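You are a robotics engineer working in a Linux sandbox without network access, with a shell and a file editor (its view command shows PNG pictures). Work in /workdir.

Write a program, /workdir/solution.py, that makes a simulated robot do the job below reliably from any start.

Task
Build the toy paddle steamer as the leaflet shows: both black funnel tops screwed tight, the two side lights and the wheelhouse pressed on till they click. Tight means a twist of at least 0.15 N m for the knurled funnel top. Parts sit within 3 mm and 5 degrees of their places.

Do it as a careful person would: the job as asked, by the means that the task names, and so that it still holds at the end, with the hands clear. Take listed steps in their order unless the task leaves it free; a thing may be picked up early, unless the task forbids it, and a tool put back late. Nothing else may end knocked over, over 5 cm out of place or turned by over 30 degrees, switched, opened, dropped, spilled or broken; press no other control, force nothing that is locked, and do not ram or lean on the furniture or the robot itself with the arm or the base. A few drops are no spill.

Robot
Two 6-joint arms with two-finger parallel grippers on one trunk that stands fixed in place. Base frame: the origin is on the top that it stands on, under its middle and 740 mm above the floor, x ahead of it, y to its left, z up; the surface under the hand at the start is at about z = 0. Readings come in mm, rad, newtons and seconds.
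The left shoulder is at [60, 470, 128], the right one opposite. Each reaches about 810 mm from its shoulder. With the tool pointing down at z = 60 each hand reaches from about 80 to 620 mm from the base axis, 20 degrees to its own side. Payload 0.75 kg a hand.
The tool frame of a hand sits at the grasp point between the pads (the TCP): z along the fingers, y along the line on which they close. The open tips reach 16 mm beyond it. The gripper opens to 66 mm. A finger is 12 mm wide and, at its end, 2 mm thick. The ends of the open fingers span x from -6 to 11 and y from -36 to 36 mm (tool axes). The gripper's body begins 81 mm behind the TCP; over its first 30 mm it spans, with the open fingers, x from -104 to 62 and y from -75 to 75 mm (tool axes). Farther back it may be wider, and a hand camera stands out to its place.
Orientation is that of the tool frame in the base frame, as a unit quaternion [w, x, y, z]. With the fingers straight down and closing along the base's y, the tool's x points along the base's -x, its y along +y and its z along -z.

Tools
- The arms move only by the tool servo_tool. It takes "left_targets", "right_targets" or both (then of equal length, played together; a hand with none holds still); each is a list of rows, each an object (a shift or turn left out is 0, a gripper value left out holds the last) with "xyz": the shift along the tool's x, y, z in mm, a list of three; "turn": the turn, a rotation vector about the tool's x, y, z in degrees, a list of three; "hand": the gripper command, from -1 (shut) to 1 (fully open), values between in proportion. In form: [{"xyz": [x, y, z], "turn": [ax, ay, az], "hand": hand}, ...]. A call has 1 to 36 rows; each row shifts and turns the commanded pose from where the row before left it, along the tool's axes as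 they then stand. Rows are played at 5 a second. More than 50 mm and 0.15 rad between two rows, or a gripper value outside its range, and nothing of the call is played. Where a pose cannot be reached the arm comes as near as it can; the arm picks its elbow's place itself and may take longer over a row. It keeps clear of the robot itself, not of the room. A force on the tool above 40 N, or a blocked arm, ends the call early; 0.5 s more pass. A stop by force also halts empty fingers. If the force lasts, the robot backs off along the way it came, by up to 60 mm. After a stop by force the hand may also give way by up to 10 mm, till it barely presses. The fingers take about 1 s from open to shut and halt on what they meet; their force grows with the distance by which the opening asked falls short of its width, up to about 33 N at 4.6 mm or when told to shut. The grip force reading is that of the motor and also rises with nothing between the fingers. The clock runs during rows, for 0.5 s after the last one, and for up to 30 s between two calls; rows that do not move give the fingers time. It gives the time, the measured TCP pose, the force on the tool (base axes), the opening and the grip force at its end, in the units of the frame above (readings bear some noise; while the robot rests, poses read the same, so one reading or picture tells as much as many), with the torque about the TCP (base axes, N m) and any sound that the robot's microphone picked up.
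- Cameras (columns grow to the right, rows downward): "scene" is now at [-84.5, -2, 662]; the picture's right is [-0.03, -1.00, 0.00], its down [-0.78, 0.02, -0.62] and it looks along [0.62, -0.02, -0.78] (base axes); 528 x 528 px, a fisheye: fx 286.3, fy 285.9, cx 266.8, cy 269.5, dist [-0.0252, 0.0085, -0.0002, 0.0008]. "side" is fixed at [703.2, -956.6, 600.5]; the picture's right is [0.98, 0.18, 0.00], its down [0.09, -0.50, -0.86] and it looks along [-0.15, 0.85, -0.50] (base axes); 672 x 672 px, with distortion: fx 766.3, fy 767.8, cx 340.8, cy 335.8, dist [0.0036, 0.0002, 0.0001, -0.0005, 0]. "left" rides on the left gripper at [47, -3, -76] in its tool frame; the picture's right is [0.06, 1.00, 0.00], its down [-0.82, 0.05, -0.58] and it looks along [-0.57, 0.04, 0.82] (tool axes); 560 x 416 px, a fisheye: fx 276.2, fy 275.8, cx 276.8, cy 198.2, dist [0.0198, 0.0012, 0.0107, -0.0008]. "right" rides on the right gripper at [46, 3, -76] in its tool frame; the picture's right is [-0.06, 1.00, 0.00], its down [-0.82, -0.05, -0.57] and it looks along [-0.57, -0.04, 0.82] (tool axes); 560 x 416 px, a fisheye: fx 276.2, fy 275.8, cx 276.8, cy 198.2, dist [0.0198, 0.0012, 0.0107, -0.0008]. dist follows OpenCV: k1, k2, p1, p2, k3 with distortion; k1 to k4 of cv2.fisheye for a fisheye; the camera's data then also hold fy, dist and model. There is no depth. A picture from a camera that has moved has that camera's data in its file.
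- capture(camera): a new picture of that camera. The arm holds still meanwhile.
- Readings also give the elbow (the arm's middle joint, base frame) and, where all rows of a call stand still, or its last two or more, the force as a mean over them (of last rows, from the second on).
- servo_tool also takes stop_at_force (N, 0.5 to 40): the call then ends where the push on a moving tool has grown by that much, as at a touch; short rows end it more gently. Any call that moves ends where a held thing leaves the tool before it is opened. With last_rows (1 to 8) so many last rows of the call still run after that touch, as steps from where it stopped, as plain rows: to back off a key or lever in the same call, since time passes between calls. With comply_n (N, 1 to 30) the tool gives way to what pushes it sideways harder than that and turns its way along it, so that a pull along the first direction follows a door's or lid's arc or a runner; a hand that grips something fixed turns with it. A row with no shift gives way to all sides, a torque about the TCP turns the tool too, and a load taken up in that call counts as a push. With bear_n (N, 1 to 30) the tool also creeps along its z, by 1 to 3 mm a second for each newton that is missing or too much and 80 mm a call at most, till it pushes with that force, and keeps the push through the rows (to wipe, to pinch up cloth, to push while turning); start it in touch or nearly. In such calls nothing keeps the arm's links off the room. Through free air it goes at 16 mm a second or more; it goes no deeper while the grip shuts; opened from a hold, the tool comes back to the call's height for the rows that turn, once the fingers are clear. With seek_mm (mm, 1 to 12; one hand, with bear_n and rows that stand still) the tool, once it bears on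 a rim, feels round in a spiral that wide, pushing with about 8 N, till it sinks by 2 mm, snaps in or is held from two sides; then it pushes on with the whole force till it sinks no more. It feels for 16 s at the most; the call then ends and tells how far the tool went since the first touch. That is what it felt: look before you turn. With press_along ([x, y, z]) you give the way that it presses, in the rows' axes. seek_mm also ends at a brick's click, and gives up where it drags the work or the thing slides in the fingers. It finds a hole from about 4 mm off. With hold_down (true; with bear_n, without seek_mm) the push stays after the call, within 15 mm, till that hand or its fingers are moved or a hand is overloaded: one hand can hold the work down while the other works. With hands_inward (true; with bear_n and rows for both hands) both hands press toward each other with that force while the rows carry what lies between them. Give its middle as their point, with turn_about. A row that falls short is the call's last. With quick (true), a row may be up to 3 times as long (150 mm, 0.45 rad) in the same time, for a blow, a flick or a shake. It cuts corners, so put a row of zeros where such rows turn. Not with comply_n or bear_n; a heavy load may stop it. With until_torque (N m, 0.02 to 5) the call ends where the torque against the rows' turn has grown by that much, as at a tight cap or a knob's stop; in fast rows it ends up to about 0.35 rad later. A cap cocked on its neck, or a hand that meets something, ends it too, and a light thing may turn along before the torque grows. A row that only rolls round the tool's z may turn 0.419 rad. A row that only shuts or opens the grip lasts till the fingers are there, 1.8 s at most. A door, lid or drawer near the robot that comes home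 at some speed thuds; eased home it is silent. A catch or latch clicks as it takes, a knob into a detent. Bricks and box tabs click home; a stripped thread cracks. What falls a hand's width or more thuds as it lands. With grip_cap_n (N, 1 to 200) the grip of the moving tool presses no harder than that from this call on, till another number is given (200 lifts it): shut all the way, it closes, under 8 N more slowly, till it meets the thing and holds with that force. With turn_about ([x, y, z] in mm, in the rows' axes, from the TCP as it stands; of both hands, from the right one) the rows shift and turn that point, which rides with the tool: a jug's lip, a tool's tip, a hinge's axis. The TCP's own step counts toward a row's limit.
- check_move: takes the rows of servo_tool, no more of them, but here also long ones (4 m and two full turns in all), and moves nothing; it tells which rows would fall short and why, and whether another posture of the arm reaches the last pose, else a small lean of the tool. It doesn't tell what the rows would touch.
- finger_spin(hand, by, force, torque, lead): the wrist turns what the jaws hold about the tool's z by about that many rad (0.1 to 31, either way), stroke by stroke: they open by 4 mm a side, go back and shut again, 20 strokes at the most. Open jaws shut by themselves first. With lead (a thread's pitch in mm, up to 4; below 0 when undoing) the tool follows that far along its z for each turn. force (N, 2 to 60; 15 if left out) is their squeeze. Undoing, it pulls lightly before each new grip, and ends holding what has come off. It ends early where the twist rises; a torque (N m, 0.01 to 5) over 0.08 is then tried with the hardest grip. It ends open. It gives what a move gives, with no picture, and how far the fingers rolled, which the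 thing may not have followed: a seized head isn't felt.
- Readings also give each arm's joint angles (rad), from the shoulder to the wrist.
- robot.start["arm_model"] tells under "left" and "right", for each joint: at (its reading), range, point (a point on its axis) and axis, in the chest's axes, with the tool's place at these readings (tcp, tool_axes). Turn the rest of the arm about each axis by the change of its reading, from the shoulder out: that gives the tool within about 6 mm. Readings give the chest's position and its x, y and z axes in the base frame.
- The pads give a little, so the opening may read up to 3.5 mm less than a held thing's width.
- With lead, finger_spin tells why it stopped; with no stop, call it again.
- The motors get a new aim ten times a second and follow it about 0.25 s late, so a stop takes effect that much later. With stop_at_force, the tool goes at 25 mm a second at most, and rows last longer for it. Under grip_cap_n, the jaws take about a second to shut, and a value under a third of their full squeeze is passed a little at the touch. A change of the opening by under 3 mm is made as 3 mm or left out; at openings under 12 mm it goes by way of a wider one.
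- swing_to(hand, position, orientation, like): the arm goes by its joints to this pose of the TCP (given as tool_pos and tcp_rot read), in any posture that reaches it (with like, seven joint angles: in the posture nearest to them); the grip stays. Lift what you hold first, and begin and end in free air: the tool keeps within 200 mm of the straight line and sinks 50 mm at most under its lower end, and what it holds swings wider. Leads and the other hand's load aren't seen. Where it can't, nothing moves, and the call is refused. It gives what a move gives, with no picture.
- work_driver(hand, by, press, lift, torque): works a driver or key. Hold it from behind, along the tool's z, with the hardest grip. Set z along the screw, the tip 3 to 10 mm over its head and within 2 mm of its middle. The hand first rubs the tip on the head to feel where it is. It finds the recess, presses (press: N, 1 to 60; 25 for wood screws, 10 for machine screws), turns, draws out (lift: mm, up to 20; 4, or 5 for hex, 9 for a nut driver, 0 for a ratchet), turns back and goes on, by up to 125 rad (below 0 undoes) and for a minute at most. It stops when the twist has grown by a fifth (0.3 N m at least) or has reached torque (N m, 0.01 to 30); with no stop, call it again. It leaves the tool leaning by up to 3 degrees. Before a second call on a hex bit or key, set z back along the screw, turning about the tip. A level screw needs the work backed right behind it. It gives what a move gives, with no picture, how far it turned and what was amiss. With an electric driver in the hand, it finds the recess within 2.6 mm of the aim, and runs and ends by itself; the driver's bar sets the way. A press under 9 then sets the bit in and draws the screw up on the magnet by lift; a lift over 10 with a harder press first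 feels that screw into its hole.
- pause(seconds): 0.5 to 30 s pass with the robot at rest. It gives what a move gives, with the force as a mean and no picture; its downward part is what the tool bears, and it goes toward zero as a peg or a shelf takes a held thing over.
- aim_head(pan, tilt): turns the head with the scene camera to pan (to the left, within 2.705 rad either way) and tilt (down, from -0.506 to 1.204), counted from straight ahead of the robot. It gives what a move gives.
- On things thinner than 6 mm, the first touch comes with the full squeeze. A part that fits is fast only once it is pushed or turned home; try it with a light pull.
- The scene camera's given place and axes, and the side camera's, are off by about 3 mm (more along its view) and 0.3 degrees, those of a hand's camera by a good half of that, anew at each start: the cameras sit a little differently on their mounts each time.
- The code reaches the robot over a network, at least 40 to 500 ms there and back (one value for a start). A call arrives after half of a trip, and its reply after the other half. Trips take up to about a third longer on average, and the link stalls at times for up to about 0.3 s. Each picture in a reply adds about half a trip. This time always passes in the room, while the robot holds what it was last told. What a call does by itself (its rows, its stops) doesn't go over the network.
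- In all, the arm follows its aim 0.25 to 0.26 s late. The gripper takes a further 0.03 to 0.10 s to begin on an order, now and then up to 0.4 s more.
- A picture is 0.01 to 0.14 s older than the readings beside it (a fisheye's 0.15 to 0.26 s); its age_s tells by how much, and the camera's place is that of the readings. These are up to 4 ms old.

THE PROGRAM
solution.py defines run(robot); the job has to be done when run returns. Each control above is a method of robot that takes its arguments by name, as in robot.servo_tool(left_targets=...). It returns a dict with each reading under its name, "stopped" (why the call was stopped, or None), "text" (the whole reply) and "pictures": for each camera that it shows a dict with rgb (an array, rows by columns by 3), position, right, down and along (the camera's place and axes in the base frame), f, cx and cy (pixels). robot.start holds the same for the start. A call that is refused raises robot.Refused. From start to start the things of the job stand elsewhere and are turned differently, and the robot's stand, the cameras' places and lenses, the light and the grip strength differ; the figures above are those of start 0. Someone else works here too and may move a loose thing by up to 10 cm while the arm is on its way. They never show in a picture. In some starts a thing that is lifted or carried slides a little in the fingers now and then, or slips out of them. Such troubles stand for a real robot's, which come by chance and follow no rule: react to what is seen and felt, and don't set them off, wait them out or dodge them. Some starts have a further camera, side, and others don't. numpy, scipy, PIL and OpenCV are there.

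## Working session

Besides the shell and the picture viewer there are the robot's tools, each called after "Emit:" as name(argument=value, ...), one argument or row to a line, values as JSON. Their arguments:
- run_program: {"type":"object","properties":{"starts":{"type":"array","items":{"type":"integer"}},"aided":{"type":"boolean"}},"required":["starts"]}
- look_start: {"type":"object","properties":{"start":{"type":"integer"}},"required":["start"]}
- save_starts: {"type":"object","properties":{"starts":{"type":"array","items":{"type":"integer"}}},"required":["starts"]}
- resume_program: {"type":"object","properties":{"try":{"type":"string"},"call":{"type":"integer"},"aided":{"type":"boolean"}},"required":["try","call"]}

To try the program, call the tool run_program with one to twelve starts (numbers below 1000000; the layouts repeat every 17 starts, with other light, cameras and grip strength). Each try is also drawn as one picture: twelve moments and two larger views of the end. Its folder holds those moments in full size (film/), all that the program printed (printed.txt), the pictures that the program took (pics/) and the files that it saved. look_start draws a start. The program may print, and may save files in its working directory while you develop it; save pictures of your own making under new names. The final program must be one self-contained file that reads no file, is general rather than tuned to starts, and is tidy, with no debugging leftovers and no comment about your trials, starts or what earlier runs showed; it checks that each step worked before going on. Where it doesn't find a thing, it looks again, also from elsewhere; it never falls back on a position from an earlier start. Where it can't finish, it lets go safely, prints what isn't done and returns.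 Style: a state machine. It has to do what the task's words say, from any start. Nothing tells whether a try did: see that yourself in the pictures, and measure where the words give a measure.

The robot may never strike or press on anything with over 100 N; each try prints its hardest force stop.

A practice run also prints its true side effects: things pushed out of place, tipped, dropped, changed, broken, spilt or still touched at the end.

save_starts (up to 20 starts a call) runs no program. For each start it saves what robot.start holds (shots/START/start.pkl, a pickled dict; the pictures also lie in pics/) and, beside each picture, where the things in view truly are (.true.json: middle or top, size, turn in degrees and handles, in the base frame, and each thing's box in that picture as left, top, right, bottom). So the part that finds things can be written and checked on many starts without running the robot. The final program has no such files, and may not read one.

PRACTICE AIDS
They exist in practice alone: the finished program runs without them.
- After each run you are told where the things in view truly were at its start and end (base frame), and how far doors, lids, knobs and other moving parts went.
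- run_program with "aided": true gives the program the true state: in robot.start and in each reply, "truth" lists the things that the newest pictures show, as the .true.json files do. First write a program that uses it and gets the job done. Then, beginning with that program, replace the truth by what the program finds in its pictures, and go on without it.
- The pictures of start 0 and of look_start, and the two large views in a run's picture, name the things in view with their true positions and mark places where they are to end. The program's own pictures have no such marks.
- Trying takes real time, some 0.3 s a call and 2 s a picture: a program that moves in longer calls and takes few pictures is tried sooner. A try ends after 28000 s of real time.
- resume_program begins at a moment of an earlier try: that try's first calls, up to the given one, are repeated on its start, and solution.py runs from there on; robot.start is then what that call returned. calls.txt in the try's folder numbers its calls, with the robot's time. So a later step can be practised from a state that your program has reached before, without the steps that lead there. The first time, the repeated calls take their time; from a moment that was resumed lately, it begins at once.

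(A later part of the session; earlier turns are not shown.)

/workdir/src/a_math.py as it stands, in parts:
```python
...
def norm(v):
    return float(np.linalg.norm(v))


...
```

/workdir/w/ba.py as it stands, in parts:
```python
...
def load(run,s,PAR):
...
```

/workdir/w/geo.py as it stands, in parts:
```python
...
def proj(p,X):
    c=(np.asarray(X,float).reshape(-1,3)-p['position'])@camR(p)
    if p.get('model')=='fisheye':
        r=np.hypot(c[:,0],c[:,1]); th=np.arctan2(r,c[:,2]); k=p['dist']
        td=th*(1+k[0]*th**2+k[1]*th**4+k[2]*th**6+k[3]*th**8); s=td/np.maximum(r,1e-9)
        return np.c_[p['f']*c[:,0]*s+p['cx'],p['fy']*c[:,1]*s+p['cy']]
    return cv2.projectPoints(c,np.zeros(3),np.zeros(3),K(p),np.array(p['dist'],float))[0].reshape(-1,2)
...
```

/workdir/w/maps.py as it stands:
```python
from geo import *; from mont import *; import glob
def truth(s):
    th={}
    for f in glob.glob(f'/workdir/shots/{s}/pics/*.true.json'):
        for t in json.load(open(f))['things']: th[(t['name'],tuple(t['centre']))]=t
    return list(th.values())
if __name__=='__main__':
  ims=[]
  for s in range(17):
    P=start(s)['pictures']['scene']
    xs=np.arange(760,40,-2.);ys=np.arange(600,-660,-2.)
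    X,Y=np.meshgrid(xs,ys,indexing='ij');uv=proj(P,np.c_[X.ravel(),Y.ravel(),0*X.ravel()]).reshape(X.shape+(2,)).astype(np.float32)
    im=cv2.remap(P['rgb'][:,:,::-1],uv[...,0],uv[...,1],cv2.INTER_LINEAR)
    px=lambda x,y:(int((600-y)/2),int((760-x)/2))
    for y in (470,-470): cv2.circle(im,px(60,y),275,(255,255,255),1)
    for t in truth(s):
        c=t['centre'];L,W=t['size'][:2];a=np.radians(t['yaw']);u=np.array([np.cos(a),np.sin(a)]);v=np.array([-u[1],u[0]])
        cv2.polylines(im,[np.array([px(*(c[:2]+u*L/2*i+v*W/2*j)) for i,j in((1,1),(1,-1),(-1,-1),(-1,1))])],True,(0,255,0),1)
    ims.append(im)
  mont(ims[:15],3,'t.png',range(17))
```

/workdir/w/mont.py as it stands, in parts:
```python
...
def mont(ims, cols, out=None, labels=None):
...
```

View /workdir/start0/pics/000_scene.png

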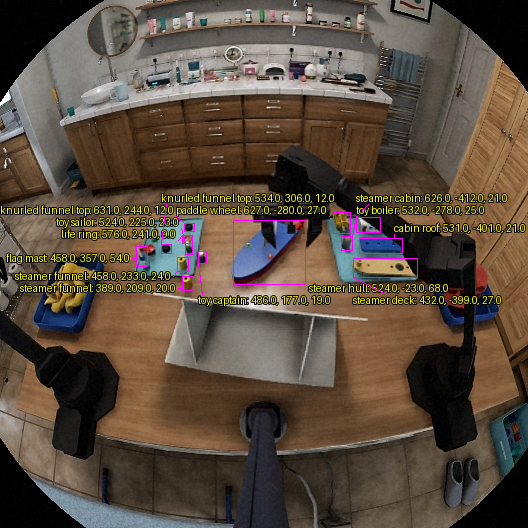

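View /workdir/start0/pics/000_side.png

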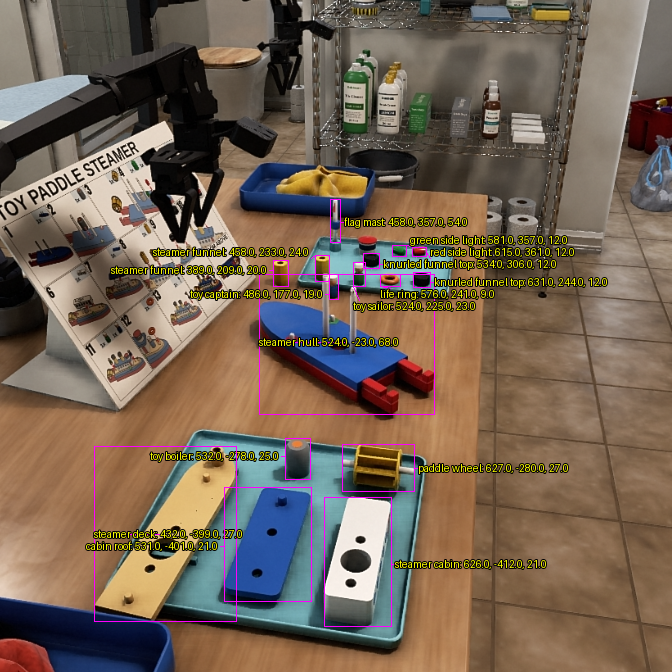

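```bash
cd /workdir/w; cat > t18.py <<'E'
from geo import *; from mont import *; from maps import truth
ims=[]
for s in (0,3,6,9):
    L=pickle.load(open(f'../runs/004_start{s}/log.pkl','rb'))
    for t in truth(s):
        if 'light' not in t['name']: continue
        c=np.array(t['centre'],float);cand=[]
        for l in L:
            if l[0]=='capture' and l[1]['camera']=='left':
                P=l[2]['pictures']['left'];uv=proj(P,c)[0];d=np.linalg.norm(c-P['position'])
                if 40<uv[0]<520 and 40<uv[1]<376: cand.append((d,len(cand),P,uv))
        cand.sort(key=lambda x:x[0])
        for d,_,P,uv in cand[:3]:
            r=int(30*276/d);im=cv2.getRectSubPix(np.ascontiguousarray(P['rgb'][:,:,::-1]),(2*r,2*r),tuple(map(float,uv)))
            ims.append(cv2.resize(im,(240,240),interpolation=cv2.INTER_CUBIC))
        print(s,t['name'],t['size'],t['tilt'],[int(x[0]) for x in cand[:3]])
mont(ims,6,'t.png')
E
python t18.py; python -c "
from maps import truth
for t in truth(0): print(t['name'],t['size'],t['foot_top_z'])"
```

```text
0 red side light [16.0, 16.0, 23.0] 90 [189, 203, 203]
0 green side light [16.0, 16.0, 23.0] 90 [178, 188, 202]
3 red side light [16.0, 16.0, 23.0] 0 [189, 209, 232]
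3 green side light [16.0, 16.0, 23.0] 90 [195, 200, 225]
6 red side light [16.0, 16.0, 23.0] 90 [197, 198, 223]
6 green side light [16.0, 16.0, 23.0] 90 [197, 241, 242]
9 red side light [16.0, 16.0, 23.0] 90 [195, 221, 224]
9 green side light [16.0, 16.0, 23.0] 90 [202, 238, 241]
steamer hull [318.0, 100.0, 135.0] [0.0, 135.0]
toy boiler [28.0, 28.0, 41.0] [4.0, 45.0]
paddle wheel [47.0, 47.0, 82.0] [4.0, 51.0]
steamer deck [240.0, 58.0, 28.0] [12.0, 42.0]
steamer cabin [134.0, 46.0, 34.0] [4.0, 38.0]
cabin roof [146.0, 56.0, 18.0] [12.0, 30.0]
steamer funnel [24.0, 23.0, 40.0] [4.0, 44.0]
steamer funnel [24.0, 23.0, 40.0] [0.0, 40.0]
life ring [35.0, 33.0, 9.0] [4.0, 13.0]
flag mast [18.0, 18.0, 100.0] [4.0, 104.0]
toy captain [19.0, 19.0, 38.0] [0.0, 38.0]
toy sailor [19.0, 19.0, 38.0] [4.0, 42.0]
knurled funnel top [29.0, 29.0, 16.0] [4.0, 20.0]
knurled funnel top [29.0, 29.0, 16.0] [4.0, 20.0]
red side light [16.0, 16.0, 23.0] [4.0, 20.0]
green side light [16.0, 16.0, 23.0] [4.0, 20.0]
```

View /workdir/w/t.png

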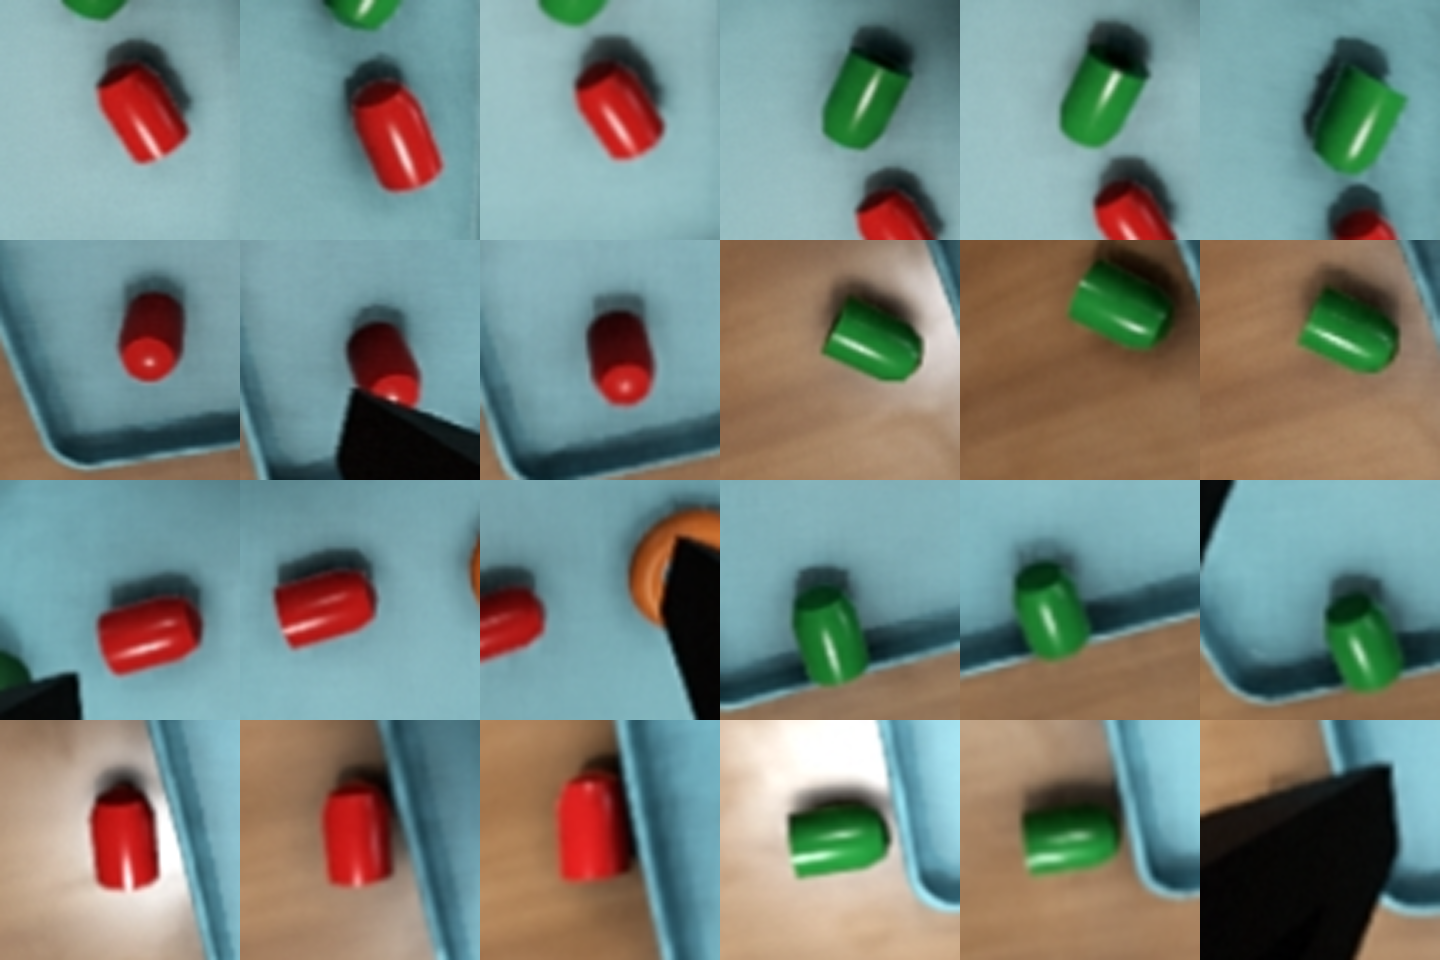

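```bash
cd /workdir/w; cat > t18.py <<'E'
from geo import *; from mont import *; from maps import truth
ims=[]
for name,cam,R in (('paddle wheel','right',55),('flag mast','left',75)):
  for s in (0,3,6,9):
    L=pickle.load(open(f'../runs/004_start{s}/log.pkl','rb'))
    for t in truth(s):
        if name!=t['name']: continue
        c=np.array(t['centre'],float);cand=[]
        for l in L:
            if l[0]=='capture' and l[1]['camera']!='scene':
                P=list(l[2]['pictures'].values())[0];uv=proj(P,c)[0];d=np.linalg.norm(c-P['position'])
                if 40<uv[0]<520 and 40<uv[1]<376: cand.append((d,len(cand),P,uv))
        cand.sort(key=lambda x:x[0])
        for d,_,P,uv in cand[:6:2]:
            r=int(R*276/d);im=cv2.getRectSubPix(np.ascontiguousarray(P['rgb'][:,:,::-1]),(2*r,2*r),tuple(map(float,uv)))
            ims.append(cv2.resize(im,(240,240),interpolation=cv2.INTER_CUBIC))
mont(ims,6,'t.png')
print([t for t in truth(0) if t['name'] in('paddle wheel','flag mast')])
for s in range(17):
    print(s,[(t['name'][-5:],[int(v) for v in t['centre'][:2]],int(np.hypot(t['centre'][0]-60,t['centre'][1]+470))) for t in truth(s) if t['name'] in('paddle wheel','steamer cabin','toy boiler')])
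E
python t18.py
```

```text
[{'name': 'paddle wheel', 'centre': [627.0, -280.0, 27.0], 'size': [47.0, 47.0, 82.0], 'yaw': 90.0, 'tilt': 90, 'foot_top_z': [4.0, 51.0]}, {'name': 'flag mast', 'centre': [458.0, 357.0, 54.0], 'size': [18.0, 18.0, 100.0], 'yaw': 90.0, 'tilt': 0, 'foot_top_z': [4.0, 104.0]}]
0 [('oiler', [532, -278], 509), ('wheel', [627, -280], 597), ('cabin', [626, -412], 568)]
1 [('oiler', [537, -270], 517), ('wheel', [632, -272], 605), ('cabin', [632, -393], 577)]
2 [('oiler', [542, -380], 490), ('wheel', [637, -375], 584), ('cabin', [647, -506], 588)]
3 [('oiler', [547, -259], 530), ('wheel', [642, -265], 617), ('cabin', [637, -396], 581)]
4 [('oiler', [537, -270], 517), ('wheel', [632, -272], 605), ('cabin', [632, -404], 575)]
5 [('oiler', [534, -374], 483), ('wheel', [629, -370], 577), ('cabin', [637, -502], 577)]
6 [('oiler', [552, -280], 527), ('wheel', [647, -288], 614), ('cabin', [638, -420], 580)]
7 [('oiler', [537, -270], 517), ('wheel', [632, -272], 605), ('cabin', [632, -404], 575)]
8 [('oiler', [549, -220], 549), ('wheel', [644, -231], 631), ('cabin', [631, -363], 580)]
9 [('oiler', [543, -171], 568), ('wheel', [638, -176], 648), ('cabin', [634, -308], 596)]
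10 [('oiler', [531, -280], 507), ('wheel', [626, -282], 596), ('cabin', [625, -414], 567)]
11 [('oiler', [545, -231], 540), ('wheel', [640, -239], 624), ('cabin', [616, -375], 564)]
12 [('oiler', [540, -272], 519), ('wheel', [635, -272], 608), ('cabin', [639, -404], 582)]
13 [('oiler', [546, -318], 509), ('wheel', [640, -326], 597), ('cabin', [632, -458], 572)]
14 [('oiler', [537, -270], 517), ('wheel', [632, -272], 605), ('cabin', [632, -404], 575)]
15 [('oiler', [543, -215], 546), ('wheel', [638, -221], 629), ('cabin', [634, -352], 586)]
16 [('oiler', [551, -374], 500), ('wheel', [645, -385], 591), ('cabin', [632, -517], 573)]
```

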